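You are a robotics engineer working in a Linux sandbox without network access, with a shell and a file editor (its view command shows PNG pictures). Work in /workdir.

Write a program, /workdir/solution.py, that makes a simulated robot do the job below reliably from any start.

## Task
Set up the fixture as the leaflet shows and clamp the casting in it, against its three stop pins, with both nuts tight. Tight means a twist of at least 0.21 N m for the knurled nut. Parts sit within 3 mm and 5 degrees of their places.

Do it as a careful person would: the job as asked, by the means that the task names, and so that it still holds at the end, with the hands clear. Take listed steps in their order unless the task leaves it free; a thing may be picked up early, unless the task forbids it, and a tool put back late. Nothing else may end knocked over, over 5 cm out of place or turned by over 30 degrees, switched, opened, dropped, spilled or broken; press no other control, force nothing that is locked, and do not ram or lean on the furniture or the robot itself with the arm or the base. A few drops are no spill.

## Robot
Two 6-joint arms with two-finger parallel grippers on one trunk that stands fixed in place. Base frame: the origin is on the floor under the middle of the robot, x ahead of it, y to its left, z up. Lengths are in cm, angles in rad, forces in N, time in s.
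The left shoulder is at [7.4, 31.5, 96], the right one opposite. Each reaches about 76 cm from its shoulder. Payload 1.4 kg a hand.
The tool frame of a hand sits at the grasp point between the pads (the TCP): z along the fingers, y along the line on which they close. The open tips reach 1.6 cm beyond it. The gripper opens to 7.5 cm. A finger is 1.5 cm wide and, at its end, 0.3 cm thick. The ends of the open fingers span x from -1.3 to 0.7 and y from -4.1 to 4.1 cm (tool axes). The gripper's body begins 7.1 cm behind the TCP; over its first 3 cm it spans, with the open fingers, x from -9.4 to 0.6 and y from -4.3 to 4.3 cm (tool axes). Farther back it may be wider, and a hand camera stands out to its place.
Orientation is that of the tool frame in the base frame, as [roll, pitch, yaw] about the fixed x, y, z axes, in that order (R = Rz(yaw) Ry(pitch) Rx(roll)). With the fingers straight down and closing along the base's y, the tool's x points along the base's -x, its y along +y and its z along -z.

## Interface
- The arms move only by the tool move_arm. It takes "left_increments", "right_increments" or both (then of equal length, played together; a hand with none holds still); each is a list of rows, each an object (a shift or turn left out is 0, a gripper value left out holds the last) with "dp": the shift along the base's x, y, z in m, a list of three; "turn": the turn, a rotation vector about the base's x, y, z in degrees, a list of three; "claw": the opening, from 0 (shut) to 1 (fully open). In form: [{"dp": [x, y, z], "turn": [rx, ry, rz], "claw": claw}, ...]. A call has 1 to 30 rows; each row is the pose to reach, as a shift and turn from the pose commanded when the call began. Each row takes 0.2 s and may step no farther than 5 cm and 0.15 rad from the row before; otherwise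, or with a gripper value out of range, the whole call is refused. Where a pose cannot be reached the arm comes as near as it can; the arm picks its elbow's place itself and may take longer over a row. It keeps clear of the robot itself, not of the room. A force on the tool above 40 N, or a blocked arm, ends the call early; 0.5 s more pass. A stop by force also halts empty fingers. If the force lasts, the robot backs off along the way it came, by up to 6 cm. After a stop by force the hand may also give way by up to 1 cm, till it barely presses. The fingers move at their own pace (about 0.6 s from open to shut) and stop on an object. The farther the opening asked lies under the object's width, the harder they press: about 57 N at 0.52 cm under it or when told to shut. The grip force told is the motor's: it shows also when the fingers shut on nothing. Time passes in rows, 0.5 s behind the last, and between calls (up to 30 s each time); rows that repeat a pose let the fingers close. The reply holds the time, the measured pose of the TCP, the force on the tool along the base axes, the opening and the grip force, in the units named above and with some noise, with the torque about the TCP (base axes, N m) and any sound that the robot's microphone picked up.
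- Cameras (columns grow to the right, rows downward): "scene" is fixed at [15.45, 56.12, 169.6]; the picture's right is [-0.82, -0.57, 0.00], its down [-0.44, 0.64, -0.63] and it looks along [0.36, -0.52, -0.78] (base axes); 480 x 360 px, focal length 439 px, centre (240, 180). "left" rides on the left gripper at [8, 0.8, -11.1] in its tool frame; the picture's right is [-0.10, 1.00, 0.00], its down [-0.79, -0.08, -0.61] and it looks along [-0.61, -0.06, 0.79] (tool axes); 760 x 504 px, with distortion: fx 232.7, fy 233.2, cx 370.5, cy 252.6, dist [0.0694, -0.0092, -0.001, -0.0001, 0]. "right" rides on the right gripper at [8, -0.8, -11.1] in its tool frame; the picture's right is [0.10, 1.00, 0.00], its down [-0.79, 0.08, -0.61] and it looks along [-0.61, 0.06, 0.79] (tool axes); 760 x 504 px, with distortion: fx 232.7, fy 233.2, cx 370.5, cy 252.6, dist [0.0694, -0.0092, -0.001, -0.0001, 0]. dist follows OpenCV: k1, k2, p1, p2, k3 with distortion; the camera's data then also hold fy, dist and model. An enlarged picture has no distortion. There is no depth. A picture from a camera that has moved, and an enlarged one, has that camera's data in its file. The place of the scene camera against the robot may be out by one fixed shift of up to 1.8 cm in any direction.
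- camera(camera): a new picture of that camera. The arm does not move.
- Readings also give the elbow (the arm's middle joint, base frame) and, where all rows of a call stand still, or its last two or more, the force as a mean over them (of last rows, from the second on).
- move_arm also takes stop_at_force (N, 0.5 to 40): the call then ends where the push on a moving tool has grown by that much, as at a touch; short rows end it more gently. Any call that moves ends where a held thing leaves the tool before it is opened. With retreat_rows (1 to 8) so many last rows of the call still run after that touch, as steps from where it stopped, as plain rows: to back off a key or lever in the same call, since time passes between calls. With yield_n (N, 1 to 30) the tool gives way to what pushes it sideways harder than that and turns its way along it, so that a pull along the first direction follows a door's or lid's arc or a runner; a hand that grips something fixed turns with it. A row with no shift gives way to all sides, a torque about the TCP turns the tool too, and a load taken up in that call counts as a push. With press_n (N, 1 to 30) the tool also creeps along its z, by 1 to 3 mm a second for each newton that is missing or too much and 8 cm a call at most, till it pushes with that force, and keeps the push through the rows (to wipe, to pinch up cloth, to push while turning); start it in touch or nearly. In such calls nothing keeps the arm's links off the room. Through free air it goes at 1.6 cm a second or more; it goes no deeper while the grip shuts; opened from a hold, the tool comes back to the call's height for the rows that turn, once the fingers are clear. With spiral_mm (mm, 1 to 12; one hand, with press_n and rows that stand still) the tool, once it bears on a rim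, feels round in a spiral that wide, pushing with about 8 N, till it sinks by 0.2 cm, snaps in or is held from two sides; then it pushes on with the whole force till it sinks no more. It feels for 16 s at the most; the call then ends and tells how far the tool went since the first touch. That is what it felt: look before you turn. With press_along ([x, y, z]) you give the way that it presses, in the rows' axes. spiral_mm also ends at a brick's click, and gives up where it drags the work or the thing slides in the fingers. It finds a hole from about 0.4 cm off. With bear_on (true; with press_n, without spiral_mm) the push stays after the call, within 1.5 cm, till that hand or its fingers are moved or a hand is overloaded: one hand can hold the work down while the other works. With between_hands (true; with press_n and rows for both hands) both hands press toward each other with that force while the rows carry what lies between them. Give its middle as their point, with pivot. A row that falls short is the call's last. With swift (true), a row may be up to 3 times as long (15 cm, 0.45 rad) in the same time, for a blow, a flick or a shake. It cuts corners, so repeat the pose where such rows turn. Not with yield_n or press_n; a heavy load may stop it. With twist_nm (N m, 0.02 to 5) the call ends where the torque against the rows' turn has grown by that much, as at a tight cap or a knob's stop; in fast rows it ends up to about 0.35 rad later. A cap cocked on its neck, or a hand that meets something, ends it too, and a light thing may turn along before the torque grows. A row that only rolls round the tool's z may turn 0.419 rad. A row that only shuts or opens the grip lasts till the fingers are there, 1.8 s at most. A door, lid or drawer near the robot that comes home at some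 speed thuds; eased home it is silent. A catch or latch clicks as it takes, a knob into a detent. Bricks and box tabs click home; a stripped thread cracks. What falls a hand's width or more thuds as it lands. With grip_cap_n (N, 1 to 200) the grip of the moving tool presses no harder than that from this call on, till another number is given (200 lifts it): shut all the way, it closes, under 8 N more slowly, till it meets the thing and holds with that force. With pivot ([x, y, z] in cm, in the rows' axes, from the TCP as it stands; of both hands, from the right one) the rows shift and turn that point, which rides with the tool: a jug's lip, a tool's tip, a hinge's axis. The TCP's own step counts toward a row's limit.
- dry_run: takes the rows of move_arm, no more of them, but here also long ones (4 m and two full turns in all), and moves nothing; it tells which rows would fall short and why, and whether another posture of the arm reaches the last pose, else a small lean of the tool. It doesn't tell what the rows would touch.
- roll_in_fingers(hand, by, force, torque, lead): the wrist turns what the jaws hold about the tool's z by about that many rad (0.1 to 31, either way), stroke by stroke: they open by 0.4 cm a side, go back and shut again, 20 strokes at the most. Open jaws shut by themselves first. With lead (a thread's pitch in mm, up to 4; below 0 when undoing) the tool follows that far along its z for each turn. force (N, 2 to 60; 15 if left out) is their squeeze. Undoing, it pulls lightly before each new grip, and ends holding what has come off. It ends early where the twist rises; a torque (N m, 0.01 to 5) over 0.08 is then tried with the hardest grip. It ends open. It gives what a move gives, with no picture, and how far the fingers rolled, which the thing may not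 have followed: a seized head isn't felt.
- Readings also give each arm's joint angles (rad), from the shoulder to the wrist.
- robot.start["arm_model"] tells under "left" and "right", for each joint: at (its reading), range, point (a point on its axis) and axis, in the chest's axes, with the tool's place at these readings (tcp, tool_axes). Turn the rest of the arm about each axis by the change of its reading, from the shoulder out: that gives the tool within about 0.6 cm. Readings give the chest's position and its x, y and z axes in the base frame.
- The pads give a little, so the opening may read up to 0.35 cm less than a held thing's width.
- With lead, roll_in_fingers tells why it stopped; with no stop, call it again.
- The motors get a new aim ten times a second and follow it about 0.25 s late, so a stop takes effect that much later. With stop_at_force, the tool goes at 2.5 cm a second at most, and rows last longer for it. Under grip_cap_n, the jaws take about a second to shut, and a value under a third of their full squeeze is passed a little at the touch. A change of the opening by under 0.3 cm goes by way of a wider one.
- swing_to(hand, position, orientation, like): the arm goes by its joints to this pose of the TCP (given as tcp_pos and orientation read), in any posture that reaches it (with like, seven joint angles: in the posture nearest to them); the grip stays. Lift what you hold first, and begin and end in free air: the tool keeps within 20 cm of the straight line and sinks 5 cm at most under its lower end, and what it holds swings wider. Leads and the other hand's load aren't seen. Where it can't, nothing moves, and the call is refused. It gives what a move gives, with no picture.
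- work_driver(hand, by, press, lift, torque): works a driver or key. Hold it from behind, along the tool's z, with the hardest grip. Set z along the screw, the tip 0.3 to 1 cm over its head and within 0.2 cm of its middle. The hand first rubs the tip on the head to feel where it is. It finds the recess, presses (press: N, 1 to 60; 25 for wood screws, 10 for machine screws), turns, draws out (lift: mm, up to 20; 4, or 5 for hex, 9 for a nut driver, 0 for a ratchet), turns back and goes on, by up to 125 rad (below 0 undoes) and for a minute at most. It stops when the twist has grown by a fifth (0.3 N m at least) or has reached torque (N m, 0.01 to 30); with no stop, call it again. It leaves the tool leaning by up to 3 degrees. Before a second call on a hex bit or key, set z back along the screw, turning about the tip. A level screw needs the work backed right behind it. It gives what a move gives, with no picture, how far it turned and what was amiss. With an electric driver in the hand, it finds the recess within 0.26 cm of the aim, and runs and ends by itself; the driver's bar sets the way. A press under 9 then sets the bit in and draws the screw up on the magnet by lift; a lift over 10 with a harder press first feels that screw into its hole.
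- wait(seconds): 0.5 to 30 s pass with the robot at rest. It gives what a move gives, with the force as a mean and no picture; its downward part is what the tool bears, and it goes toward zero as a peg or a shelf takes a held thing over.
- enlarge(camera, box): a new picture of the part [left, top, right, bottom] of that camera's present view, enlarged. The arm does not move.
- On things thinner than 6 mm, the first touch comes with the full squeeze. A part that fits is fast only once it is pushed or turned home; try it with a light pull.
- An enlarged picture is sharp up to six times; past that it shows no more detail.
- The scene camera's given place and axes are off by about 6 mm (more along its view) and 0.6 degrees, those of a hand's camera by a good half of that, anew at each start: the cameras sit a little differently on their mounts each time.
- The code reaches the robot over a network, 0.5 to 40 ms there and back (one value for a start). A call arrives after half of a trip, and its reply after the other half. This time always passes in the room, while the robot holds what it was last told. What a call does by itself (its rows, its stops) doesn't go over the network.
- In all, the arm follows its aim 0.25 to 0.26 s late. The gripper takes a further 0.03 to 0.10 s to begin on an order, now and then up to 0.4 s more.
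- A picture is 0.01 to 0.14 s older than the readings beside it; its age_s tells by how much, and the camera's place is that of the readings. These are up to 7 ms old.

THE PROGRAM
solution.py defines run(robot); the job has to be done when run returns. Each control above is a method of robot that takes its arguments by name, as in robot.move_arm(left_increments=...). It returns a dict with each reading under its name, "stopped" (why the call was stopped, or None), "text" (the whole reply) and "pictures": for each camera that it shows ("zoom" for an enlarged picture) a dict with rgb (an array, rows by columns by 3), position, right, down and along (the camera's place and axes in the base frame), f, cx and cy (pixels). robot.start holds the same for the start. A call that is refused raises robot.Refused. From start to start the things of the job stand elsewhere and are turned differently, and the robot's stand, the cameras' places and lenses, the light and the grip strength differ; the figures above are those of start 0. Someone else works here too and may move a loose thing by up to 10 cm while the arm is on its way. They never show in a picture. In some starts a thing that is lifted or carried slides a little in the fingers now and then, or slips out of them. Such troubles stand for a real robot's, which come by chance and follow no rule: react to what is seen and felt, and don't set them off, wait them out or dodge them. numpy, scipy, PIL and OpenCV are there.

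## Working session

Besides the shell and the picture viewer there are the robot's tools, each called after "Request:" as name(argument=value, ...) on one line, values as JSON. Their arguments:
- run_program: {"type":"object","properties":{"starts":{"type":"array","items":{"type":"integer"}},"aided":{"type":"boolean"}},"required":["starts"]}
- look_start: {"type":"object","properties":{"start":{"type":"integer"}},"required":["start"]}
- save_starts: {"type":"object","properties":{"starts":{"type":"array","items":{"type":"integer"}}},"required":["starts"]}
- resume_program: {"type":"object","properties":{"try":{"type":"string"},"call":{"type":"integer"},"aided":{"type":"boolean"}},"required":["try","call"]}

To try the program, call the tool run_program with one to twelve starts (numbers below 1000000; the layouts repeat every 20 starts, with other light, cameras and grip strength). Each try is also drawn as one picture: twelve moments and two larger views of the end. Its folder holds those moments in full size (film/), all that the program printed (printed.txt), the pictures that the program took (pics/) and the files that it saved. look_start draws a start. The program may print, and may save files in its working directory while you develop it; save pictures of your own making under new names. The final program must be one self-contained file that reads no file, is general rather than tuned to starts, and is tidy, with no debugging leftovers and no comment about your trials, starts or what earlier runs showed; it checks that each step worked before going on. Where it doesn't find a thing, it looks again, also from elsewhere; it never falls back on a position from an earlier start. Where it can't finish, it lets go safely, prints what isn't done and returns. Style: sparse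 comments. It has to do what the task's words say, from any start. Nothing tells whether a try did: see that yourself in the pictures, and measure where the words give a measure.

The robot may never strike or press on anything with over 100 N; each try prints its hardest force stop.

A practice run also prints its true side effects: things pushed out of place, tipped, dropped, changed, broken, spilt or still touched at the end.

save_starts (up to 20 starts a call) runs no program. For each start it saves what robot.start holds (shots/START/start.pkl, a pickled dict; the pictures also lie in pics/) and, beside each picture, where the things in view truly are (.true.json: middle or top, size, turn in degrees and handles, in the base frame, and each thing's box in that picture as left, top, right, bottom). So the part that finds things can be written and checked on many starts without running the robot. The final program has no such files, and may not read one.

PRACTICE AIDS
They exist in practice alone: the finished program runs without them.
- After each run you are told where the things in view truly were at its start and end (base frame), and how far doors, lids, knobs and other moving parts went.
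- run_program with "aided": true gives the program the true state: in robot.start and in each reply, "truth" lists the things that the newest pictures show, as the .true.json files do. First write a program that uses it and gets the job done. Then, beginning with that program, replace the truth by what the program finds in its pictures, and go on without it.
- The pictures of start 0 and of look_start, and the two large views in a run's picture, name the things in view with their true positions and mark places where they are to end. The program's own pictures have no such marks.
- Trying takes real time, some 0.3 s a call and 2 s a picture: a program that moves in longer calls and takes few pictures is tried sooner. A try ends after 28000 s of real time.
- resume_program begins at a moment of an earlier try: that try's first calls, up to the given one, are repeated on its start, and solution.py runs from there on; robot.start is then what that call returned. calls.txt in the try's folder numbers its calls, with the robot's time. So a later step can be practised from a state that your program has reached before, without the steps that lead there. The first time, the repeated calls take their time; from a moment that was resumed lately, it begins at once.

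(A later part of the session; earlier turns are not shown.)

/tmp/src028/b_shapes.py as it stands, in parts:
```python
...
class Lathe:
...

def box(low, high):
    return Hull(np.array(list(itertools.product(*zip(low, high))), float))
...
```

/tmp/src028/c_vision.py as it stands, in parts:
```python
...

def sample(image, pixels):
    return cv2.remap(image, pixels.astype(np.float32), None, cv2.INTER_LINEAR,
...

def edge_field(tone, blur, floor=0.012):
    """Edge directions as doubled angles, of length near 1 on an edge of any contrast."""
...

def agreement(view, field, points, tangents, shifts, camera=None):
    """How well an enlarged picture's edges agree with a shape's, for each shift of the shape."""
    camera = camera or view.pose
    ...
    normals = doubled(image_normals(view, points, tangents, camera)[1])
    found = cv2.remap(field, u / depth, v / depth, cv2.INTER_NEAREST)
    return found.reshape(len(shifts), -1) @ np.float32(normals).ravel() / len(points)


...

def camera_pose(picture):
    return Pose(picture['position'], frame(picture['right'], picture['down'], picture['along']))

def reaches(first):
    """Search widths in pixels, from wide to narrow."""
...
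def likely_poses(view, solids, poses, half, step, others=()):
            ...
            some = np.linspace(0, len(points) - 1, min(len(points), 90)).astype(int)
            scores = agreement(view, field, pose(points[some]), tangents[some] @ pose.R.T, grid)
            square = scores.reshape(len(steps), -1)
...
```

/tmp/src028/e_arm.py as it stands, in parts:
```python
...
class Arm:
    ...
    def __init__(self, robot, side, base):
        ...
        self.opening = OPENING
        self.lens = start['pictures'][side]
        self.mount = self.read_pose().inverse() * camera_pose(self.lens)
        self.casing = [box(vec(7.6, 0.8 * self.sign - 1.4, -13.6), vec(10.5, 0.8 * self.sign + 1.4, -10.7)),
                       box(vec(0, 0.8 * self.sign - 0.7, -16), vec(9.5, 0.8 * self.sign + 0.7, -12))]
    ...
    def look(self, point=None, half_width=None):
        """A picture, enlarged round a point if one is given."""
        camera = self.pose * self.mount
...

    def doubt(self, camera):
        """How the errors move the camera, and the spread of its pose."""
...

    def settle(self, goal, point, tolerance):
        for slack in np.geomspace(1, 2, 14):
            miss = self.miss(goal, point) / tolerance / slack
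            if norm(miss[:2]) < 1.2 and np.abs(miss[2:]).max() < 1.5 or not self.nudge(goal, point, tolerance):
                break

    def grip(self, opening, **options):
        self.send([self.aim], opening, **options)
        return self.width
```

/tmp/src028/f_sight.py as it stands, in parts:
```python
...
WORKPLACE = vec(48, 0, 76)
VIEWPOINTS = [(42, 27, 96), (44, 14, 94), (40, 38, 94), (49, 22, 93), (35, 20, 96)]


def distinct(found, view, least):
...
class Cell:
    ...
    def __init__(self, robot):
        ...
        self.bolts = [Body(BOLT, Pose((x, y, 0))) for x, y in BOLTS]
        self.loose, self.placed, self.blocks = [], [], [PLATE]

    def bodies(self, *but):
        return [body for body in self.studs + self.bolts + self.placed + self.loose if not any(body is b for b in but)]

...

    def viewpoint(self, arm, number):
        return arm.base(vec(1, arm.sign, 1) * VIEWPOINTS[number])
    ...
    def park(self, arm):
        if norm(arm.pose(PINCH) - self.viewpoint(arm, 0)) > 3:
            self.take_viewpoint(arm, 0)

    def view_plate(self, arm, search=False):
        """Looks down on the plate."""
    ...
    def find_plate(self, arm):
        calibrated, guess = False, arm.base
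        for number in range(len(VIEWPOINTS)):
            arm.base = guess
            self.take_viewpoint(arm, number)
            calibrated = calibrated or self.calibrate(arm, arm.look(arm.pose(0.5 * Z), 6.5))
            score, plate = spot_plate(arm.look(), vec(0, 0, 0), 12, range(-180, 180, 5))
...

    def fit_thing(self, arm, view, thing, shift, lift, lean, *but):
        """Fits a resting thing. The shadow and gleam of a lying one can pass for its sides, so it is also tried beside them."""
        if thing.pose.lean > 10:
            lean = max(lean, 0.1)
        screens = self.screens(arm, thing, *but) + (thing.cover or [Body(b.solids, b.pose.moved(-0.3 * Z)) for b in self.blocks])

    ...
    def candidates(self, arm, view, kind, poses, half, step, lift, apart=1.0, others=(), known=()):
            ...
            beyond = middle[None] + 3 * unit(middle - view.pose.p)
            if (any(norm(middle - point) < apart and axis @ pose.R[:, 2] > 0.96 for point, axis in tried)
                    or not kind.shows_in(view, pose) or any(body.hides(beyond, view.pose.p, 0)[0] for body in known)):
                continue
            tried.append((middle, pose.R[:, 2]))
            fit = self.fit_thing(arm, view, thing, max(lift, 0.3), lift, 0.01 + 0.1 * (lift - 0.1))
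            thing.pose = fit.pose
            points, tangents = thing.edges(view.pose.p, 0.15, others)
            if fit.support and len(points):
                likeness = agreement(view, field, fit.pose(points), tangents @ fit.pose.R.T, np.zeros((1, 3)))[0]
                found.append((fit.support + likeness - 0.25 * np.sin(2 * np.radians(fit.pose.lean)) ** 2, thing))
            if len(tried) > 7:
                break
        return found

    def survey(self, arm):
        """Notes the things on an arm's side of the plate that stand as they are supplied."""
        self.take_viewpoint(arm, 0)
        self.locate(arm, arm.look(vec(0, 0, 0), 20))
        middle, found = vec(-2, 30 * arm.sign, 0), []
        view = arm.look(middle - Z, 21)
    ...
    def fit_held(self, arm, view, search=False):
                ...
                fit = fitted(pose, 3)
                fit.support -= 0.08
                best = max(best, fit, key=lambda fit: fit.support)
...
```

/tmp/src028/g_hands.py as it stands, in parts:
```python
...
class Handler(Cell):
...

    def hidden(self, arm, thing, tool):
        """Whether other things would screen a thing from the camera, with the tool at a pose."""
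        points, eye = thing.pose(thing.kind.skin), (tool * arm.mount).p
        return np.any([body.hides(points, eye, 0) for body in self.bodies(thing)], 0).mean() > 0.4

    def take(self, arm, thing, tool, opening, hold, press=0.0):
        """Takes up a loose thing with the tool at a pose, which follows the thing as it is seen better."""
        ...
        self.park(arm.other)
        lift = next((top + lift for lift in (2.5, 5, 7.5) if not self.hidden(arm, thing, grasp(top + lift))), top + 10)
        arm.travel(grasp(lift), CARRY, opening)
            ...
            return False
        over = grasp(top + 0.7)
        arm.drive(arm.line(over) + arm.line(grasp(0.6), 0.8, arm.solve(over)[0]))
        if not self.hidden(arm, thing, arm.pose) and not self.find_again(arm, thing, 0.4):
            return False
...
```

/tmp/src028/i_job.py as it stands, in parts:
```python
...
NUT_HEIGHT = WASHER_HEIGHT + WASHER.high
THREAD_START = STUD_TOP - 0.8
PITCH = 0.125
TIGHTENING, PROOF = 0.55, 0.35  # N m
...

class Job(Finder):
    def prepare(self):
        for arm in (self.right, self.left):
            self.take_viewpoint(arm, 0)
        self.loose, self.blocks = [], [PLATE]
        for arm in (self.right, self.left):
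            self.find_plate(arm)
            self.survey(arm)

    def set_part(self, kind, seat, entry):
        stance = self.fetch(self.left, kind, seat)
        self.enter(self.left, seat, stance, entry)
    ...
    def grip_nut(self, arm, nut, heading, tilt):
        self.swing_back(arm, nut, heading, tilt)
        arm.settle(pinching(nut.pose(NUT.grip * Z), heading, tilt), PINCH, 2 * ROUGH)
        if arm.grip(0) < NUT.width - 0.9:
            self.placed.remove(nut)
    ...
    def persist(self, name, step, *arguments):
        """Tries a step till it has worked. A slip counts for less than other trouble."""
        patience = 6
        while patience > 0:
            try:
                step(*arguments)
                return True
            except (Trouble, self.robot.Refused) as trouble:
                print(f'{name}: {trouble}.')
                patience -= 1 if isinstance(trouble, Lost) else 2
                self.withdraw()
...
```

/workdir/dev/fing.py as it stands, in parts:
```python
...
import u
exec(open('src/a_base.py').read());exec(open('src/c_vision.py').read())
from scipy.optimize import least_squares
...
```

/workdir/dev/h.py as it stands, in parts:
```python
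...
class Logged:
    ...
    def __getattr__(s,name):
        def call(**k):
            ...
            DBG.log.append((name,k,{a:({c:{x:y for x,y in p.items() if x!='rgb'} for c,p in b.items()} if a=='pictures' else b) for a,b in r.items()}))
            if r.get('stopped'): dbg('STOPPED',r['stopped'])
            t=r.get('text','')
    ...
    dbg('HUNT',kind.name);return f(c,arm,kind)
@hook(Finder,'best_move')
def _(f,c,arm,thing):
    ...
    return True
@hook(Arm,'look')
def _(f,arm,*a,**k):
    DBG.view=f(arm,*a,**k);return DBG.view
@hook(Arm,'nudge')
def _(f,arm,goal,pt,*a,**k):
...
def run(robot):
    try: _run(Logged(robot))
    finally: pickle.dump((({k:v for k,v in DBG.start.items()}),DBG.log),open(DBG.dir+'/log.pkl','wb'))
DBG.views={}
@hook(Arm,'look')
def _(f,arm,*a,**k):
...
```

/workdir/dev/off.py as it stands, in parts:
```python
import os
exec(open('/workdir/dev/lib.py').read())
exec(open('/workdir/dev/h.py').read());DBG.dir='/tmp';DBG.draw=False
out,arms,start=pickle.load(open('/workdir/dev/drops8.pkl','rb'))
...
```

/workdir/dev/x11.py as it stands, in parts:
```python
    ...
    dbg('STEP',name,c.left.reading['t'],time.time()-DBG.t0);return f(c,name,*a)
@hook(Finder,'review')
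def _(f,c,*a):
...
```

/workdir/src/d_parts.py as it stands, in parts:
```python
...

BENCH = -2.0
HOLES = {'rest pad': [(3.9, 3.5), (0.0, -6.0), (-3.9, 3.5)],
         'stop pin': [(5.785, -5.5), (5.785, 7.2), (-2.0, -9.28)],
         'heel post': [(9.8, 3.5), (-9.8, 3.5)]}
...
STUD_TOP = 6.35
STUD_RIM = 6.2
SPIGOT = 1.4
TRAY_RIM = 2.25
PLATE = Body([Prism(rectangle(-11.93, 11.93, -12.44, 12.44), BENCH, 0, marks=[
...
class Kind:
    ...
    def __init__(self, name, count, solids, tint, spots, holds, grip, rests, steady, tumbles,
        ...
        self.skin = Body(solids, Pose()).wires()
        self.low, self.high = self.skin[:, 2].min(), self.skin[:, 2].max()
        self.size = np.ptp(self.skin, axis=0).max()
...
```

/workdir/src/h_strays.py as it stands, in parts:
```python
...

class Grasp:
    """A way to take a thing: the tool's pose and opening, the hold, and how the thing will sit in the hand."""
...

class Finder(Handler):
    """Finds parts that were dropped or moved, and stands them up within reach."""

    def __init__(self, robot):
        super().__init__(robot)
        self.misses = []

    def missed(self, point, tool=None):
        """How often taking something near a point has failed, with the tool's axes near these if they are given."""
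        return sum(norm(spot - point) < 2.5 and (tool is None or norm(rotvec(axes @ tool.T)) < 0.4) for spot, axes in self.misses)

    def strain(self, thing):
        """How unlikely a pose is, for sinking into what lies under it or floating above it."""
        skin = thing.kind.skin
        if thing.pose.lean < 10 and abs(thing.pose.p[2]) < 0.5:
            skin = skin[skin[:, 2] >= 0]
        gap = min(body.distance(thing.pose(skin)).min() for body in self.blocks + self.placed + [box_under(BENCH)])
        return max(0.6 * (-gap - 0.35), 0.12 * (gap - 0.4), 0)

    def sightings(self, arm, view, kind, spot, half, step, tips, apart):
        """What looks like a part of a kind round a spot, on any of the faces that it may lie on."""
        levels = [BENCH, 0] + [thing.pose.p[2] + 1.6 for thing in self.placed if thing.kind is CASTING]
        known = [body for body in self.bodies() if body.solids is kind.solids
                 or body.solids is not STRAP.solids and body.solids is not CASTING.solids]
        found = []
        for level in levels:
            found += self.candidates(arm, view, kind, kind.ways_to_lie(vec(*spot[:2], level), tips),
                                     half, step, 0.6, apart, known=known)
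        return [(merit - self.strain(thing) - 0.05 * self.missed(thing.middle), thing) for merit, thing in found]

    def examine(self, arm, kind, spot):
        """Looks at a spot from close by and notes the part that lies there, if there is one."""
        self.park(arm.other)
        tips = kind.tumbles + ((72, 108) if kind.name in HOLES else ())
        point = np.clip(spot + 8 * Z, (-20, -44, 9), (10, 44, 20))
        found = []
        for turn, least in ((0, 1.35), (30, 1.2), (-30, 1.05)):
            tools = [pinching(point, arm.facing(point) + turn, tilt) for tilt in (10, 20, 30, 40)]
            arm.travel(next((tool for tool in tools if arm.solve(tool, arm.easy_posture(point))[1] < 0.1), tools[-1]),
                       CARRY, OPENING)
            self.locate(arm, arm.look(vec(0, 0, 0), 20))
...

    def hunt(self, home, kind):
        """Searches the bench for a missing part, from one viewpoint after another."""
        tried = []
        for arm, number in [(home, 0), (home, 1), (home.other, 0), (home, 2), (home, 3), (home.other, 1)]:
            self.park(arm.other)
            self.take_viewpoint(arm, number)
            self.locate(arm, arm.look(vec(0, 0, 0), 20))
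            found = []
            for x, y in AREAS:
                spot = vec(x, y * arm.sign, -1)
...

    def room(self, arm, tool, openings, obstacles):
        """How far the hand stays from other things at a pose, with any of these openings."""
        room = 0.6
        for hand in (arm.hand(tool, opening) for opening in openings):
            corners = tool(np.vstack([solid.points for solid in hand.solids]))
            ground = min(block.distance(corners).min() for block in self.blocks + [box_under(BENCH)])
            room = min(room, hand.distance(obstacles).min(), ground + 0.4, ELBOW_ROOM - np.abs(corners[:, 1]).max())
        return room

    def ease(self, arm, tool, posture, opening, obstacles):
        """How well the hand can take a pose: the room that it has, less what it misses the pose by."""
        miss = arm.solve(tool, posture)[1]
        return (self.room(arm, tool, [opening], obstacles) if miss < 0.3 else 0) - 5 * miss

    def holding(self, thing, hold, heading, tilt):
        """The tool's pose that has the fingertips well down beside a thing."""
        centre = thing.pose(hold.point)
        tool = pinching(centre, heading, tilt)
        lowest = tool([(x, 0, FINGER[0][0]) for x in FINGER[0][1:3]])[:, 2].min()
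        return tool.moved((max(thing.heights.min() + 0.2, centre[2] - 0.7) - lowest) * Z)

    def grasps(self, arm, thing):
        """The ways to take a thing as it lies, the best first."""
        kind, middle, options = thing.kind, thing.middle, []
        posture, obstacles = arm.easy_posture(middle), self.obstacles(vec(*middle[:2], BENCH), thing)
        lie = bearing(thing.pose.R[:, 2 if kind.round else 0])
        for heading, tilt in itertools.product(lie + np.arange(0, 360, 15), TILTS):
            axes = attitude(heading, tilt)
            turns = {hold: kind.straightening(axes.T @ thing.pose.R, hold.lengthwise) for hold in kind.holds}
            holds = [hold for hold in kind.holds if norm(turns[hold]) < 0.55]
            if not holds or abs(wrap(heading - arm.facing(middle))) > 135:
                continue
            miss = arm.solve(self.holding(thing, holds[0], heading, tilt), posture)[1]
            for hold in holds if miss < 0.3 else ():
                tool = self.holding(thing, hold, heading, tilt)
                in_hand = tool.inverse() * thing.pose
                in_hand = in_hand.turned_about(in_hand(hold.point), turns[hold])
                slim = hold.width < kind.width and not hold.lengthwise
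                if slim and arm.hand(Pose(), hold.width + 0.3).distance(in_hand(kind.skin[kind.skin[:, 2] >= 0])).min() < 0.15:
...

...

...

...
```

```bash
cd /workdir; cat > /tmp/e1.py <<'E'
import sys;sys.path.insert(0,'/workdir/dev')
from sub import *
V='src/c_vision.py'
sub(V,'''def sample(image, pixels):''','''class Camera:
    def __init__(self, robot, name):
        self.robot, self.name, self.lens = robot, name, robot.start['pictures'][name]
        self.first_pose = Pose(self.lens['position'], frame(*(self.lens[axis] for axis in ('right', 'down', 'along'))))

    def view(self, pose, point=None, half_width=None):
        """A picture taken from a pose, enlarged round a point if one is given."""
        if point is None:
            return View(self.robot.camera(camera=self.name)['pictures'][self.name], pose)
        whole = View(self.lens, pose)
        half = np.clip(half_width * whole.scale(point) / whole.size[0], 1 / 12, 0.395) * whole.size
        middle = np.clip(whole.project(point), half, whole.size - half)
        picture = self.robot.enlarge(camera=self.name, box=[round(v) for v in (*middle - half, *middle + half)])
        return View(picture['pictures']['zoom'], pose)


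def sample(image, pixels):''')
between(V,'def camera_pose','def reaches','')
sub(V,'''def agreement(view, field, points, tangents, shifts, camera=None):
    """How well an enlarged picture's edges agree with a shape's, for each shift of the shape."""''',
'''def agreement(view, field, points, tangents, shifts, camera=None, even=0.0):
    """How well an enlarged picture's edges agree with a shape's, for each shift of the shape.

    With even near 1 all directions of its edges count alike, so that one straight line is no match.
    """''')
sub(V,'''    found = cv2.remap(field, u / depth, v / depth, cv2.INTER_NEAREST)
    return found.reshape(len(shifts), -1) @ np.float32(normals).ravel() / len(points)
''','''    weights = np.exp(3 * normals @ normals.T).mean(1, keepdims=True) ** -even
    found = cv2.remap(field, u / depth, v / depth, cv2.INTER_NEAREST)
    return found.reshape(len(shifts), -1) @ np.float32(normals * weights / weights.sum()).ravel()
''')
sub(V,'tangents[some] @ pose.R.T, grid)','tangents[some] @ pose.R.T, grid, even=0.5)')
sub(V,'''def edge_field(''','''def differences(before, after):
    """How clearly each pixel differs from an earlier view from about the same place, from 0 to 1."""
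    greys = [cv2.cvtColor(view.rgb, cv2.COLOR_RGB2GRAY) for view in (after, before)]
    corners = cv2.goodFeaturesToTrack(greys[0], 400, 0.005, 8)
    moved = cv2.calcOpticalFlowPyrLK(*greys, corners, None, maxLevel=4)[0]
    warp = cv2.findHomography(corners, moved, cv2.RANSAC, 1.0)[0]
    old = cv2.warpPerspective(np.log(before.tone), np.eye(3) if warp is None else warp, greys[0].shape[::-1],
                              flags=cv2.INTER_LINEAR | cv2.WARP_INVERSE_MAP, borderMode=cv2.BORDER_REPLICATE)
    new = np.log(after.tone)
    new -= np.median((new - old)[::4, ::4], (0, 1))
    around = np.ones((3, 3))
    excess = np.maximum(new - cv2.dilate(old, around), cv2.erode(old, around) - new).max(2)
    return np.clip((excess - 0.03) / 0.15, 0, 1)


def edge_field(''')
A='src/e_arm.py'
sub(A,'''        self.lens = start['pictures'][side]
        self.mount = self.read_pose().inverse() * camera_pose(self.lens)
''','''        self.camera = Camera(robot, side)
        self.mount = self.read_pose().inverse() * self.camera.first_pose
''')
between(A,'''        """A picture, enlarged round a point if one is given."""''','    def doubt','''        return self.camera.view(self.pose * self.mount, point, half_width)

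''')
between(A,'    def settle(','    def grip(','''    def settle(self, goal, point, tolerance):
        """Takes fine steps toward a pose till it is reached or the hand is blocked."""
        stalls = 0
        for slack in np.geomspace(1, 2, 14):
            miss = self.miss(goal, point)
            share = np.abs(miss / tolerance / slack)
            if norm(share[:2]) < 1.2 and share[2:].max() < 1.5 or stalls > 1 or not self.nudge(goal, point, tolerance):
                break
            stalls += norm(self.miss(goal, point)[:3]) > max(0.35, norm(miss[:3]) - 0.05) and norm(miss[:3]) > 0.35

''')
P='src/d_parts.py'
sub(P,'''BENCH = -2.0
''','''BENCH = -2.0
BENCH_TOP = Body([box((-18, -56, BENCH - 9), (26, 56, BENCH))], Pose())  # the part of it that is within reach
''')
sub(P,'''        self.low, self.high = self.skin''','''        self.head = self.skin[self.skin[:, 2] >= 0]
        self.low, self.high = self.skin''')
S='src/f_sight.py'
sub(S,'''VIEWPOINTS = [(42, 27, 96), (44, 14, 94), (40, 38, 94), (49, 22, 93), (35, 20, 96)]
''','''VIEWPOINTS = [(42, 27, 96), (44, 14, 94), (40, 38, 94), (49, 22, 93), (35, 20, 96)]
LOOKOUT = (28, 27, 100)
''')
sub(S,'''        self.loose, self.placed, self.blocks = [], [], [PLATE]

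''','''        self.loose, self.placed, self.blocks = [], [], [PLATE]
        self.scene, self.scene_pose = Camera(robot, 'scene'), None

''')
between(S,'    def viewpoint(','    def view_plate','''    def take_viewpoint(self, arm, place, tilt=15):
        """Takes the open hand to a place, which is given for the left arm in the robot's frame."""
        point = arm.base(vec(1, arm.sign, 1) * place)
        if norm(arm.pose(PINCH) - point) > 2.5:
            arm.travel(pinching(point, arm.facing(point), tilt), min(point[2] - 3, 17), OPENING)

    def park(self, arm):
        self.take_viewpoint(arm, LOOKOUT, 25)

    def locate_from_afar(self, arm):
        return self.locate(arm, arm.look(vec(0, 0, 0), 20))

''')
sub(S,'''        for number in range(len(VIEWPOINTS)):
            arm.base = guess
            self.take_viewpoint(arm, number)
''','''        for place in VIEWPOINTS:
            arm.base = guess
            self.take_viewpoint(arm, place)
''')
sub(S,'''    def fit_thing(''','''    def find_scene_camera(self):
        """Finds from the plate where the scene camera truly stands."""
        self.scene_pose = self.left.base * self.scene.first_pose
        view = self.scene.view(self.scene_pose, vec(0, 0, 0), 24)
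        plate = Body(PLATE.solids, Pose(spot_plate(view, vec(0, 0, 0), 5, [0])[1].p))
        fit = fit_body(view, plate, plate.pose.p, view.pose.R * vec(0.4, 0.4, 2), 0.012 * np.eye(3), [], 0.6)
        if fit.support > 0.35:
            self.scene_pose = fit.pose.inverse() * self.scene_pose

    @property
    def walls(self):
        """The plate and the tray as far as they can hide something that lies beside them."""
        return [Body(block.solids, block.pose.moved(-0.3 * Z)) for block in self.blocks]

    def fit_thing(''')
sub(S,'''        """Fits a resting thing. The shadow and gleam of a lying one can pass for its sides, so it is also tried beside them."""''',
'''        """Fits a resting thing. A lying one is also tried to either side, as its gleam can pass for its edge."""''')
sub(S,"(thing.cover or [Body(b.solids, b.pose.moved(-0.3 * Z)) for b in self.blocks])","(thing.cover or self.walls)")
between(S,'            if (any(norm(middle - point) < apart','            if len(tried) > 7','''            if (any(norm(middle - point) < apart and axis @ pose.R[:, 2] > 0.96 for point, axis in tried)
                    or not kind.shows_in(view, pose) or any(body.hides(beyond, view.pose.p, 0.45)[0] for body in known)):
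                continue
            tried.append((middle, pose.R[:, 2]))
            fit = self.fit_thing(arm, view, thing, max(lift, 0.3), lift, 0.01 + 0.1 * (lift - 0.1))
            thing.pose = fit.pose
            points, tangents = thing.edges(view.pose.p, 0.15, others)
            if fit.support and len(points):
                shown = 1 - share_hidden(thing.pose(kind.head), view.pose.p, self.walls)
                likeness = agreement(view, field, fit.pose(points), tangents @ fit.pose.R.T, np.zeros((1, 3)), even=0.9)
                slant = np.sin(2 * np.radians(fit.pose.lean)) ** 2
                found.append((fit.support * min(1, 0.3 + 1.5 * shown) + likeness[0] - 0.25 * slant, thing))
''')
sub(S,'''        self.take_viewpoint(arm, 0)
        self.locate(arm, arm.look(vec(0, 0, 0), 20))
''','''        self.take_viewpoint(arm, VIEWPOINTS[0])
        self.locate_from_afar(arm)
''')
sub(S,"fit.support -= 0.08","fit.support -= 0.06 + 0.4 * norm(thing.pose.to(fit.pose)[3:])")
sub('src/b_shapes.py','''def box(low''','''def share_hidden(points, eye, bodies):
    return np.any([body.hides(points, eye, 0) for body in bodies], 0).mean()


def box(low''')
H='src/g_hands.py'
between(H,'    def hidden(','    def take(','''    def hidden(self, arm, thing, tool):
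        """How much of a thing would be screened from the camera, with the tool at a pose."""
        return share_hidden(thing.pose(thing.kind.head), (tool * arm.mount).p, self.bodies(thing) + self.walls)

''')
between(H,'        lift = next((top + lift','        over = grasp','''        lifts = [top + lift for lift, most in ((2.5, 0.4), (5, 0.4), (7.5, 0.4), (10, 0.6))
                 if self.hidden(arm, thing, grasp(top + lift)) < most]
        arm.travel(grasp(min(lifts, default=top + 2.5)), CARRY, opening)
        if not lifts:
            self.locate_from_afar(arm)
        elif not self.find_again(arm, thing, 1.8):
            return False
''')
sub(H,"if not self.hidden(arm, thing, arm.pose) and not","if self.hidden(arm, thing, arm.pose) < 0.4 and not")
F='src/h_strays.py'
between(F,'AREAS =','class Grasp','''AREAS = [(-6, 26), (12, 26), (-3, 0), (2, 45)]
STAGE = vec(-9.0, -6.0, 0)  # a free spot of the plate that both hands reach
SHELVES = [(-8, 26, BENCH), (-8, 22, BENCH), (-8, 30, BENCH), (-8, 34, BENCH), (-8, 18, BENCH), (-8, 38, BENCH),
           (-10.5, 24, BENCH), (-10.5, 36, BENCH), (-7, 8.5, 0)]
TILTS = range(55, -36, -15)
ELBOW_ROOM = 54.0


def square(middle, half_x, half_y, step):
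    """A level grid of points."""
    return middle + np.stack(np.meshgrid(np.arange(-half_x, half_x, step), np.arange(-half_y, half_y, step), [0]), -1)[:, :, 0]


''')
between(F,'class Finder','    def room(','''class Finder(Handler):
    """Finds parts that were dropped or moved."""

    def __init__(self, robot):
        super().__init__(robot)
        self.misses, self.memory = [], None

    def missed(self, point, axes=None):
        """How often taking something near a point has failed, with about these axes of the tool if they are given."""
        return sum(norm(spot - point) < 2.5 and (axes is None or norm(rotvec(tried @ axes.T)) < 0.4)
                   for spot, tried in self.misses)

    def ground(self, points, kind):
        """The height at which a part of a kind comes to lie at points."""
        heights = np.full(points.shape[:-1], BENCH)
        for body in self.blocks + self.bodies():
            slab, (x, y, _) = body.solids[0], np.moveaxis(body.pose.inverse()(points), -1, 0)
            if isinstance(slab, Prism) and body.pose.lean < 10:
                heights = np.maximum(heights, np.where(slab.region.distance(x, y) < 0, body.pose.p[2] + slab.high, BENCH))
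            elif body in self.studs and kind is NUT:
                heights[np.hypot(x, y) < 1.2] = THREAD_START
        return heights

    def strain(self, thing):
        """How unlikely a pose is, for sinking into what lies under it or floating above it."""
        in_hole = thing.pose.lean < 10 and abs(thing.pose.p[2]) < 0.5
        skin = thing.pose(thing.kind.head if in_hole else thing.kind.skin)
        gap = min(body.distance(skin).min() for body in self.blocks + self.placed + self.studs + [BENCH_TOP])
        return max(0.6 * (-gap - 0.35), 0.12 * (gap - 0.4), 0)

    def sightings(self, arm, view, kind, spot, half, step, tips, apart):
        """What looks like a part of a kind round a spot, on any of the faces that it may lie on."""
        levels = np.unique(self.ground(square(spot, half, half, 0.5), kind).round(1))
        known = [thing for thing in self.loose + self.placed if thing.kind is kind or thing.kind.round] + self.bolts
        found = []
        for level in levels:
            found += self.candidates(arm, view, kind, kind.ways_to_lie(vec(*spot[:2], level), tips),
                                     half, step, 0.6, apart, known=known)
        return [(merit - self.strain(thing) - 0.05 * self.missed(thing.middle), thing) for merit, thing in found]

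    def close_view(self, arm, spot, turn, half_width):
        """A spot from close by, with the hand turned from the way it faces. With no turn, from the scene camera."""
        if turn is None:
            self.park(arm)
            return self.scene.view(self.scene_pose, spot, half_width)
        point = np.clip(spot + 8 * Z, (-20, -44, 9), (10, 44, 20))
        tools = [pinching(point, arm.facing(point) + turn, tilt) for tilt in (10, 20, 30, 40)]
        arm.travel(next((tool for tool in tools if arm.solve(tool, arm.easy_posture(point))[1] < 0.1), tools[-1]),
                   CARRY, OPENING)
        self.locate_from_afar(arm)
        return arm.look(spot, half_width)

    def examine(self, home, kind, spot):
        """Looks at a spot from one side after another, and notes the part that lies there if there is one."""
        arm = home if home.sign * spot[1] > -12 else home.other
        self.park(arm.other)
        tips = kind.tumbles + ((72, 108) if kind.name in HOLES else ())
        half, found = max(3.4, kind.size / 2), []
        for turn, enough, hopeless in ((0, 1.3, -1), (None, 1.25, 0.75), (35, 1.15, 0.85), (-35, 1.05, 1.05)):
            view = self.close_view(arm, spot, turn, kind.frame + half + 2.6)
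            found += self.sightings(arm, view, kind, spot, half, 0.14, tips, 0.3)
            merit, thing = max(found, key=lambda entry: entry[0], default=(0, None))
            if merit > enough:
                self.loose.insert(0, thing)
            if not hopeless < merit <= enough:
                return merit > enough

    def overview(self):
        """Views of the whole bench by all three cameras, with the arms drawn back."""
        for arm in (self.left, self.right):
            self.park(arm)
        return [self.scene.view(self.scene_pose, vec(2, 0, BENCH), 60),
                *(arm.look(vec(-3, 20 * arm.sign, BENCH), 40) for arm in (self.left, self.right))]

    def memorise(self):
        self.memory = self.overview(), {thing: thing.pose for thing in self.loose}

    def novelties(self, kind):
        """The spots where the bench has changed since it was memorised, the clearest first."""
        for arm in (self.left, self.right):
            self.park(arm)
            self.locate_from_afar(arm)
        views, poses = self.memory
        gone = [Thing(thing.kind, pose) for thing, pose in poses.items() if thing not in self.loose]
        points = square(vec(4, 0, 0), 22, 56, 0.25)
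        points[..., 2] = self.ground(points, kind) + 0.6
        total = 0
        for before, after in zip(views, self.overview()):
            change, pixels = differences(before, after), after.project(points)
            for thing in gone:
                outline = cv2.convexHull(np.int32(after.project(thing.pose(thing.kind.head)).round()))
                cv2.polylines(cv2.fillConvexPoly(change, outline, 0), [outline], True, 0, 3)
            total += sample(change, pixels) * after.shows(pixels)
        total = cv2.GaussianBlur(total, (0, 0), 3)
        peaks = (total == cv2.dilate(total, np.ones((29, 29)))) & (total > 0.1)
        return list(points[peaks][np.argsort(-total[peaks])][:4]) + [thing.middle for thing in gone]

    def likely_spots(self, home, kind):
        """Where a missing part may lie: first where something has changed, then wherever it seems to show."""
        yield from self.novelties(kind)
        for arm, number in [(home, 0), (home, 1), (home.other, 0), (home, 2), (home, 3), (home.other, 1)]:
            self.park(arm.other)
            self.take_viewpoint(arm, VIEWPOINTS[number])
            self.locate_from_afar(arm)
            found = []
            for x, y in AREAS:
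                spot = vec(x, y * arm.sign, -1)
                view = arm.look(spot, 19)
                found += self.sightings(arm, view, kind, spot, 14, 0.19, kind.tumbles, 1.0)
            yield from (thing.middle for thing in distinct(found, view, 0.9)[:3])

    def hunt(self, home, kind):
        tried = []
        for spot in self.likely_spots(home, kind):
            if all(norm(spot - other) > 2.5 for other in tried) and self.examine(home, kind, spot):
                return
            tried.append(spot)


class Retriever(Finder):
    """Takes up parts however they lie, and stands them up within reach."""

    def __init__(self, robot):
        super().__init__(robot)
        self.given_up = set()

''')
between(F,'    def room(','    def beds(','''    def room(self, arm, tool, openings, obstacles):
        """How far the hand stays from other things at a pose, with any of these openings."""
        room = 0.6
        for hand in (arm.hand(tool, opening) for opening in openings):
            corners = tool(np.vstack([solid.points for solid in hand.solids]))
            leeway = 0.45 - 0.05 * np.linalg.norm(corners - tool(PINCH), axis=1).clip(None, 12)
            ground = min((block.distance(corners) + leeway).min() for block in self.blocks + [BENCH_TOP])
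            room = min(room, hand.distance(obstacles).min(), ground + 0.15, ELBOW_ROOM - np.abs(corners[:, 1]).max())
        return room

    def ease(self, arm, tool, posture, opening, obstacles):
        """How well the hand can take a pose: the room that it has, less what it misses the pose by."""
        miss = arm.solve(tool, posture)[1]
        return (self.room(arm, tool, [opening], obstacles) if miss < 0.3 else 0) - 5 * miss

    def holding(self, thing, hold, heading, tilt):
        """The tool's pose that has the fingertips well down beside a thing."""
        centre = thing.pose(hold.point)
        tool = pinching(centre, heading, tilt)
        lowest = tool([(x, 0, FINGER[0][0]) for x in FINGER[0][1:3]])[:, 2].min()
        return tool.moved((max(thing.heights.min() + 0.2, centre[2] - 0.7) - lowest) * Z)

    def grasp(self, arm, thing, hold, tool, obstacles):
        """Rates taking a thing by a hold with the tool at a pose."""
        kind, in_hand = thing.kind, tool.inverse() * thing.pose
        skin, turn = in_hand(kind.skin), kind.straightening(in_hand.R, hold.lengthwise)
        in_hand = in_hand.turned_about(in_hand(hold.point), turn)
        options = []
        for spare in (2, 1):
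            opening = min(hold.width + spare, OPENING)
            room = self.room(arm, tool, (hold.width, opening), obstacles)
            options.append((min(room, 0.2 + arm.hand(Pose(), opening).distance(skin).min()) + 0.1 * (spare - 2), opening))
        merit, opening = max(options)
        merit -= norm(turn) * (max(1, kind.size / 3) if hold.lengthwise else 1) + 0.1 * (hold is not kind.holds[0])
        if hold.width < kind.width and not hold.lengthwise:
            merit -= 0.15 + 2 * (arm.hand(Pose(), hold.width + 0.3).distance(in_hand(kind.head)).min() < 0.15)
        return Grasp(merit, tool, opening, hold, in_hand)

    def grasps(self, arm, thing):
        """The ways to take a thing as it lies, the best first."""
        kind, middle, options = thing.kind, thing.middle, []
        posture, obstacles = arm.easy_posture(middle), self.obstacles(vec(*middle[:2], BENCH), thing)
        lie = bearing(thing.pose.R[:, 2 if kind.round else 0])
        for heading, tilt in itertools.product(lie + np.arange(0, 360, 15), TILTS):
            axes = attitude(heading, tilt)
            holds = [hold for hold in kind.holds if norm(kind.straightening(axes.T @ thing.pose.R, hold.lengthwise)) < 0.55]
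            if not holds or abs(wrap(heading - arm.facing(middle))) > 135:
                continue
            tool = self.holding(thing, holds[0], heading, tilt)
            miss = arm.solve(tool, posture)[1]
            if miss > 0.3:
                continue
            cost = 5 * miss + 0.2 * self.hidden(arm, thing, tool) + 0.15 * self.missed(middle, axes)
            # The fingers' broad side still covers a hold when they stand a little off it.
            aside = yawed(heading)[:, 0] * (0.4 if tilt > 20 else -0.4)
            for shift, hold in itertools.product((0, 1), holds):
                grasp = self.grasp(arm, thing, hold, self.holding(thing, hold, heading, tilt).moved(shift * aside), obstacles)
                good = grasp.merit + norm(kind.straightening(axes.T @ thing.pose.R, hold.lengthwise)) > 0.4
                grasp.merit -= cost + 0.1 * shift
                options.append(grasp)
                if good:
                    break
        return sorted(options, key=lambda grasp: -grasp.merit)

''')
sub(F,"if angle_between(axis, goal) < 12:","if angle_between(axis, goal) < 14:")
sub(F,'''        self.locate(arm, arm.look(vec(0, 0, 0), 20))
        self.fit_held(''','''        self.locate_from_afar(arm)
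        self.fit_held(''')
sub(F,"PINCH, 2 * ROUGH)\n        arm.go(self.laying(kind, arm.in_hand, spot, axes)","PINCH, ROUGH * vec(3, 3, 2, 1, 1, 2))\n        arm.go(self.laying(kind, arm.in_hand, spot, axes)")
between(F,'    def next_of(','    def fetch(','''    def next_of(self, arm, kind):
        """The part of a kind to take next. One that is missing is looked for first, as it may lie in the way."""
        def spare():
            return next((thing for thing in self.loose if thing.kind is kind), None)

        count = sum(thing.kind is kind for thing in self.loose + self.placed)
        if count < kind.count and not (spare() and (kind, count) in self.given_up) and not self.hunt(arm, kind):
            self.given_up.add((kind, count))
        if not spare():
            raise Trouble(f'no {kind.name} is found')
        return spare()

''')
sub(F,'''    def hunt(self, home, kind):
        tried = []
        for spot in self.likely_spots(home, kind):
            if all(norm(spot - other) > 2.5 for other in tried) and self.examine(home, kind, spot):
                return
            tried.append(spot)
''','''    def hunt(self, home, kind):
        tried = []
        for spot in self.likely_spots(home, kind):
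            if all(norm(spot - other) > 2.5 for other in tried):
                tried.append(spot)
                if self.examine(home, kind, spot):
                    return True
        return False
''')
J='src/i_job.py'
sub(J,'class Job(Finder)','class Job(Retriever)')
sub(J,'THREAD_START = STUD_TOP - 0.8\n','')
sub(P,'STUD_RIM = 6.2\n','STUD_RIM = 6.2\nTHREAD_START = STUD_TOP - 0.8\n')
between(J,'    def prepare(','    def set_part','''    def prepare(self):
        self.loose, self.blocks = [], [PLATE]
        for arm in (self.right, self.left):
            self.park(arm.other)
            self.find_plate(arm)
            self.survey(arm)
        self.park(self.left)
        self.find_scene_camera()

''')
sub(J,'''            try:
                step(*arguments)
                return True
''','''            try:
                step(*arguments)
                self.memorise()
                return True
''')
E
cp -r src /tmp/src_pre29; python3 /tmp/e1.py && dev/mk.sh && python3 -c "import ast;ast.parse(open('/workdir/solution.py').read())"; grep -n "take_viewpoint\|\.lens\|camera_pose" src/*.py
```

```text
src/c_vision.py:55:        self.robot, self.name, self.lens = robot, name, robot.start['pictures'][name]
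src/c_vision.py:56:        self.first_pose = Pose(self.lens['position'], frame(*(self.lens[axis] for axis in ('right', 'down', 'along'))))
src/c_vision.py:62:        whole = View(self.lens, pose)
src/f_sight.py:97:    def take_viewpoint(self, arm, place, tilt=15):
src/f_sight.py:104:        self.take_viewpoint(arm, LOOKOUT, 25)
src/f_sight.py:120:            self.take_viewpoint(arm, place)
src/f_sight.py:187:        self.take_viewpoint(arm, VIEWPOINTS[0])
src/h_strays.py:125:            self.take_viewpoint(arm, VIEWPOINTS[number])
```

```bash
cd /workdir; cat > /tmp/e2.py <<'E'
import sys;sys.path.insert(0,'/workdir/dev')
from sub import *
J='src/i_job.py'
sub(J,'''        patience = 6
        while patience > 0:
            try:
                step(*arguments)
                self.memorise()
''','''        patience, self.memory = 6, None
        while patience > 0:
            try:
                if self.scene_pose and not self.memory:
                    self.memorise()
                step(*arguments)
''')
sub('dev/h.py',"@hook(Finder,'best_move')","@hook(Retriever,'best_move')")
sub('dev/x11.py',"@hook(Finder,'review')","@hook(Retriever,'review')")
sub('dev/h.py','''@hook(Arm,'look')
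def _(f,arm,*a,**k):
    DBG.view=f(arm,*a,**k);return DBG.view
''','''@hook(Camera,'view')
def _(f,cam,*a,**k):
    DBG.view=f(cam,*a,**k);DBG.view.n0=DBG.n;DBG.poses[DBG.n]=DBG.view;return DBG.view
DBG.poses={}
@hook(Cell,'find_scene_camera')
def _(f,c):
    f(c);dbg('SCENE',DBG.fit.support,DBG.fit.count,(c.left.base*c.scene.first_pose).to(c.scene_pose)*D);_last(DBG.view,(0,255,0))
@hook(Finder,'novelties')
def _(f,c,kind):
    t=time.time();r=f(c,kind);dbg('NOVEL',time.time()-t,[v.n0 for v in c.memory[0]],*r);return r
''')
sub('dev/h.py',"""    finally: pickle.dump((({k:v for k,v in DBG.start.items()}),DBG.log),open(DBG.dir+'/log.pkl','wb'))""","""    finally:
        pickle.dump((({k:v for k,v in DBG.start.items()}),DBG.log),open(DBG.dir+'/log.pkl','wb'))
        pickle.dump({n:(v.pose.p,v.pose.R) for n,v in DBG.poses.items()},open(DBG.dir+'/poses.pkl','wb'))""")
sub('dev/h.py',"DBG.poses[DBG.n]=DBG.view;","DBG.poses[DBG.n]=DBG.view;_thin();")
sub('dev/h.py',"DBG.poses={}\n","""DBG.poses={}
def _thin():
    for n in list(DBG.poses)[-6:-5]:
        DBG.poses[n]=type('P',(),{'pose':DBG.poses[n].pose})
""")
sub('dev/h.py',"            if r.get('stopped'):","            if r.get('truth'): DBG.truth=r['truth']\n            if r.get('stopped'):")
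E
python3 /tmp/e2.py
cat > dev/x12.py <<'E'
NAMES={'rest pad':PAD,'stop pin':PIN,'heel post':POST,'thick washer':WASHER,'knurled nut':NUT,'strap clamp':STRAP,'master casting':CASTING}
def truth_of(c,kind):
    known=[t.middle for t in c.loose+c.placed if t.kind is kind]
    ts=[(np.array(t['centre'])-vec(52,0,76),t['tilt'],t['yaw']) for t in DBG.truth if NAMES.get(t['name']) is kind]
    return max(ts,key=lambda t:min([norm(t[0]-k) for k in known],default=0)) if ts else None
def probe(c,arm,kind):
    c.free_hands()
    spots=c.novelties(kind)
    c.robot.camera(camera='scene');tr=truth_of(c,kind);dbg('TRUTH',kind.name,tr,[round(norm(s-tr[0]),1) for s in spots] if tr else '')
    best=None
    if tr and tr[0][2]>-5:
        spot=min(spots,key=lambda s:norm(s-tr[0]))
        if norm(spot-tr[0])>max(3.4,kind.size/2): spot=tr[0]
        a=arm if arm.sign*spot[1]>-12 else arm.other
        tips = kind.tumbles + ((72, 108) if kind.name in HOLES else ())
        half, found = max(3.4, kind.size / 2), []
        for turn in (None,0,35,-35):
            view=c.close_view(a,spot,turn,kind.frame+half+2.6)
            f=c.sightings(a,view,kind,spot,half,.14,tips,.3);found+=f
            m,t=max(f,key=lambda e:e[0],default=(0,None))
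            dbg('VIEW',turn,m,t and (t.middle-tr[0],round(t.pose.lean),tr[1]))
            pickle.dump((view.n0,a.side,kind.name,spot,tr,_pack(a.pose),a.width,_pack(c.loose),_pack(c.placed),_pack(c.blocks[1].corners())),open(DBG.dir+'/v_%03d.pkl'%view.n0,'wb'))
        good=[e for e in found if norm(e[1].middle-tr[0])<1.5]
        best=max(good,key=lambda e:e[0])[1] if good else None
    return best or Thing(kind,Pose(tr[0] if tr else (0,90,0)))
def drops(c):
    rng=np.random.default_rng(int(c.robot.start['left_tcp_pos'][1]*100))
    c.prepare()
    seats={k:[Pose((x,y,0)) for x,y in HOLES[k.name]] for k in (PAD,PIN,POST)}
    seats[WASHER]=seats[NUT]=[Pose((x,y,4.2)) for x,y in STUDS];seats[STRAP]=[Pose(STAGE,yawed(-50)),Pose(STAGE,yawed(110))]
    pegs=c.robot.start['left_tcp_pos'][0]>25
    if not pegs:
        arm=c.right;c.memorise();t=c.next_of(arm,CASTING)
        to=Pose(t.pose.p+vec(-4,-2,0),yawed(14)) if t.pose.p[0]>-2 else Pose(t.pose.p+vec(5,-1,0),yawed(-14))
        st=c.fetch(arm,CASTING,to);arm.go(c.carrying(arm,to.moved(1.5*Z),st));arm.go(c.carrying(arm,to,st),.4,touching=True);c.let_go(arm,7.5)
        c.loose.insert(0,probe(c,arm,CASTING))
        seat=CASTING_SEAT.moved(vec(-.65,.7,-1.38));st=c.fetch(arm,CASTING,seat);c.bring(arm,seat,st,8.4)
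        for lift in (4.7,.6):
            arm.go(c.carrying(arm,seat.moved(lift*Z),st),.7);c.watch(arm,9,search=True);arm.settle(c.carrying(arm,seat.moved(lift*Z),st),arm.in_hand(Z*CASTING.grip),2*ROUGH)
        arm.go(c.carrying(arm,seat,st),.4,touching=True);c.placed.append(c.let_go(arm,7.5))
    for kind in (PIN,PAD,POST) if pegs else (WASHER,NUT,STRAP):
        for seat in seats[kind]:
            arm=c.right if kind is STRAP else c.left
            try:
                c.memorise()
                stance=c.fetch(arm,kind,seat)
                route=arm.route(c.carrying(arm,seat.moved(4*Z),stance),CARRY)
                arm.drive(route[:int(len(route)*(rng.uniform(.05,.5) if pegs else rng.uniform(.5,.9)))+1])
                dbg('DROP',kind.name,(arm.pose*arm.in_hand).p,stance.tilt)
                arm.held,arm.load=None,0.0
                arm.grip(kind.width+.6)
                c.placed.append(probe(c,arm,kind))
            except Trouble as e:
                dbg('TROUBLE',e);arm.held,arm.load=None,0.0
Finder.hunt=lambda *a:False
_run=lambda robot:drops(Job(robot))
E
# offline check of the survey with the new scores
python3 - <<'E'
import glob,re
old=''.join(open(f).read()+'\n\n' for f in sorted(glob.glob('/tmp/src028/*.py')))
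new=open('/workdir/src/f_sight.py').read()
seg=new[new.index('    @property\n    def walls'):new.index('    def survey')]
vis=open('/workdir/src/c_vision.py').read();vis=vis[vis.index('def sample'):]
sh=open('/workdir/src/b_shapes.py').read();sh=sh[sh.index('def share_hidden'):]
h='''
class P2:
'''+seg+'''
Cell.walls=P2.walls;Cell.candidates=P2.candidates
for k in (PAD,PIN,POST,WASHER,NUT,STRAP,CASTING): k.head=k.skin[k.skin[:,2]>=0]
class DBG: dir=None
_d=distinct
def distinct(found,view,least):
    r=_d(found,view,.7);m={id(t):x for x,t in found};print('  ',' '.join('%s%.2f'%(t.kind.name[-3:],m[id(t)]) for t in r));return _d(found,view,least)
def run(robot): Job(robot).prepare()
'''
open('/tmp/sv.py','w').write(old+vis+'\n\n'+sh+'\n\n'+h)
E
sed "s#/workdir/solution.py#/tmp/sv.py#; s#^shutil.rmtree.*##" dev/replay.py > /tmp/rpl.py; export OMP_NUM_THREADS=1; (for r in 026_start5 027_start9 028_start4 025_start7; do echo $r; python3 /tmp/rpl.py runs/$r; done > /tmp/a.txt 2>&1 & for r in 028_start12 027_start8 025_start10 024_start3; do echo $r; python3 /tmp/rpl.py runs/$r; done >/tmp/b.txt 2>&1; wait); cat /tmp/a.txt /tmp/b.txt
```

```text
026_start5
   rap1.61 rap1.56 ing1.55
   pad1.85 pad1.84 pad1.83 pin1.75 pin1.69 pin1.63 nut1.59 ost1.59 nut1.55 ost1.53 her1.45 her1.15 her0.79 pin0.77 pin0.74
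027_start9
   rap1.48 rap1.46 ing1.21
   pad1.83 pad1.82 pad1.79 pin1.69 pin1.67 nut1.64 pin1.58 nut1.54 her1.53 ost1.52 ost1.50 her1.06 pin0.75
028_start4
   rap1.62 rap1.60 ing1.57
   pad1.81 pad1.75 pad1.74 pin1.72 pin1.68 nut1.67 nut1.53 pin1.52 ost1.50 ost1.47 her1.41 her1.35 her0.79 pin0.71
025_start7
replay ends at 10 enlarge
028_start12
   rap1.65 ing1.65 rap1.65
   pad1.80 pad1.76 pad1.75 pin1.73 pin1.68 nut1.64 pin1.64 ost1.52 ost1.49 her1.41 her1.33 nut1.26 pin0.85 her0.76
027_start8
   rap1.62 rap1.61 ing1.56
   pad1.84 pad1.82 pad1.79 pin1.74 pin1.66 pin1.62 ost1.60 nut1.58 ost1.49 her1.43 her1.35 nut0.82 her0.73 pin0.71 pin0.71
025_start10
replay ends at 10 enlarge
024_start3
replay ends at 10 enlarge
```

```bash
cd /workdir; grep survey runs/027_start8/dbg.txt runs/026_start8/dbg.txt | cut -c1-900; n=$(grep survey runs/027_start8/dbg.txt | tail -1 | cut -c1-3); cp runs/027_start8/o_$n.jpg /tmp/m.jpg; python3 dev/mont.py 1 1.5 runs/027_start8/o_$n.jpg
```

```text
runs/027_start8/dbg.txt:012  survey 10.33 casting [ -3.32 -30.17  -2.11] lean0 yaw5; strap [  3.23 -38.62  -0.44] lean0 yaw1; strap [  4.12 -44.07  -0.44] lean0 yaw8
runs/027_start8/dbg.txt:020  survey 12.49 casting [ -3.32 -30.17  -2.11] lean0 yaw5; strap [  3.23 -38.62  -0.44] lean0 yaw1; strap [  4.12 -44.07  -0.44] lean0 yaw8; knurled nut [-4.57 18.35 -1.99] lean0 yaw0; stop pin [ 1.19 18.25 -0.01] lean0 yaw-0; rest pad [  1.16  22.78   0.01] lean0 yaw-0; heel post [ 1.19 27.31 -0.02] lean0 yaw0; rest pad [  1.13  31.84   0.00] lean0 yaw-0; washer [ 1.22 39.62 -0.18] lean0 yaw-0; stop pin [ 6.75 18.27 -0.00] lean0 yaw-0; heel post [  6.77  22.79   0.00] lean0 yaw-0; rest pad [ 6.67 27.35 -0.00] lean0 yaw0; stop pin [ 6.71 31.88 -0.01] lean0 yaw0; washer [ 6.47 39.66 -0.18] lean0 yaw-0
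```

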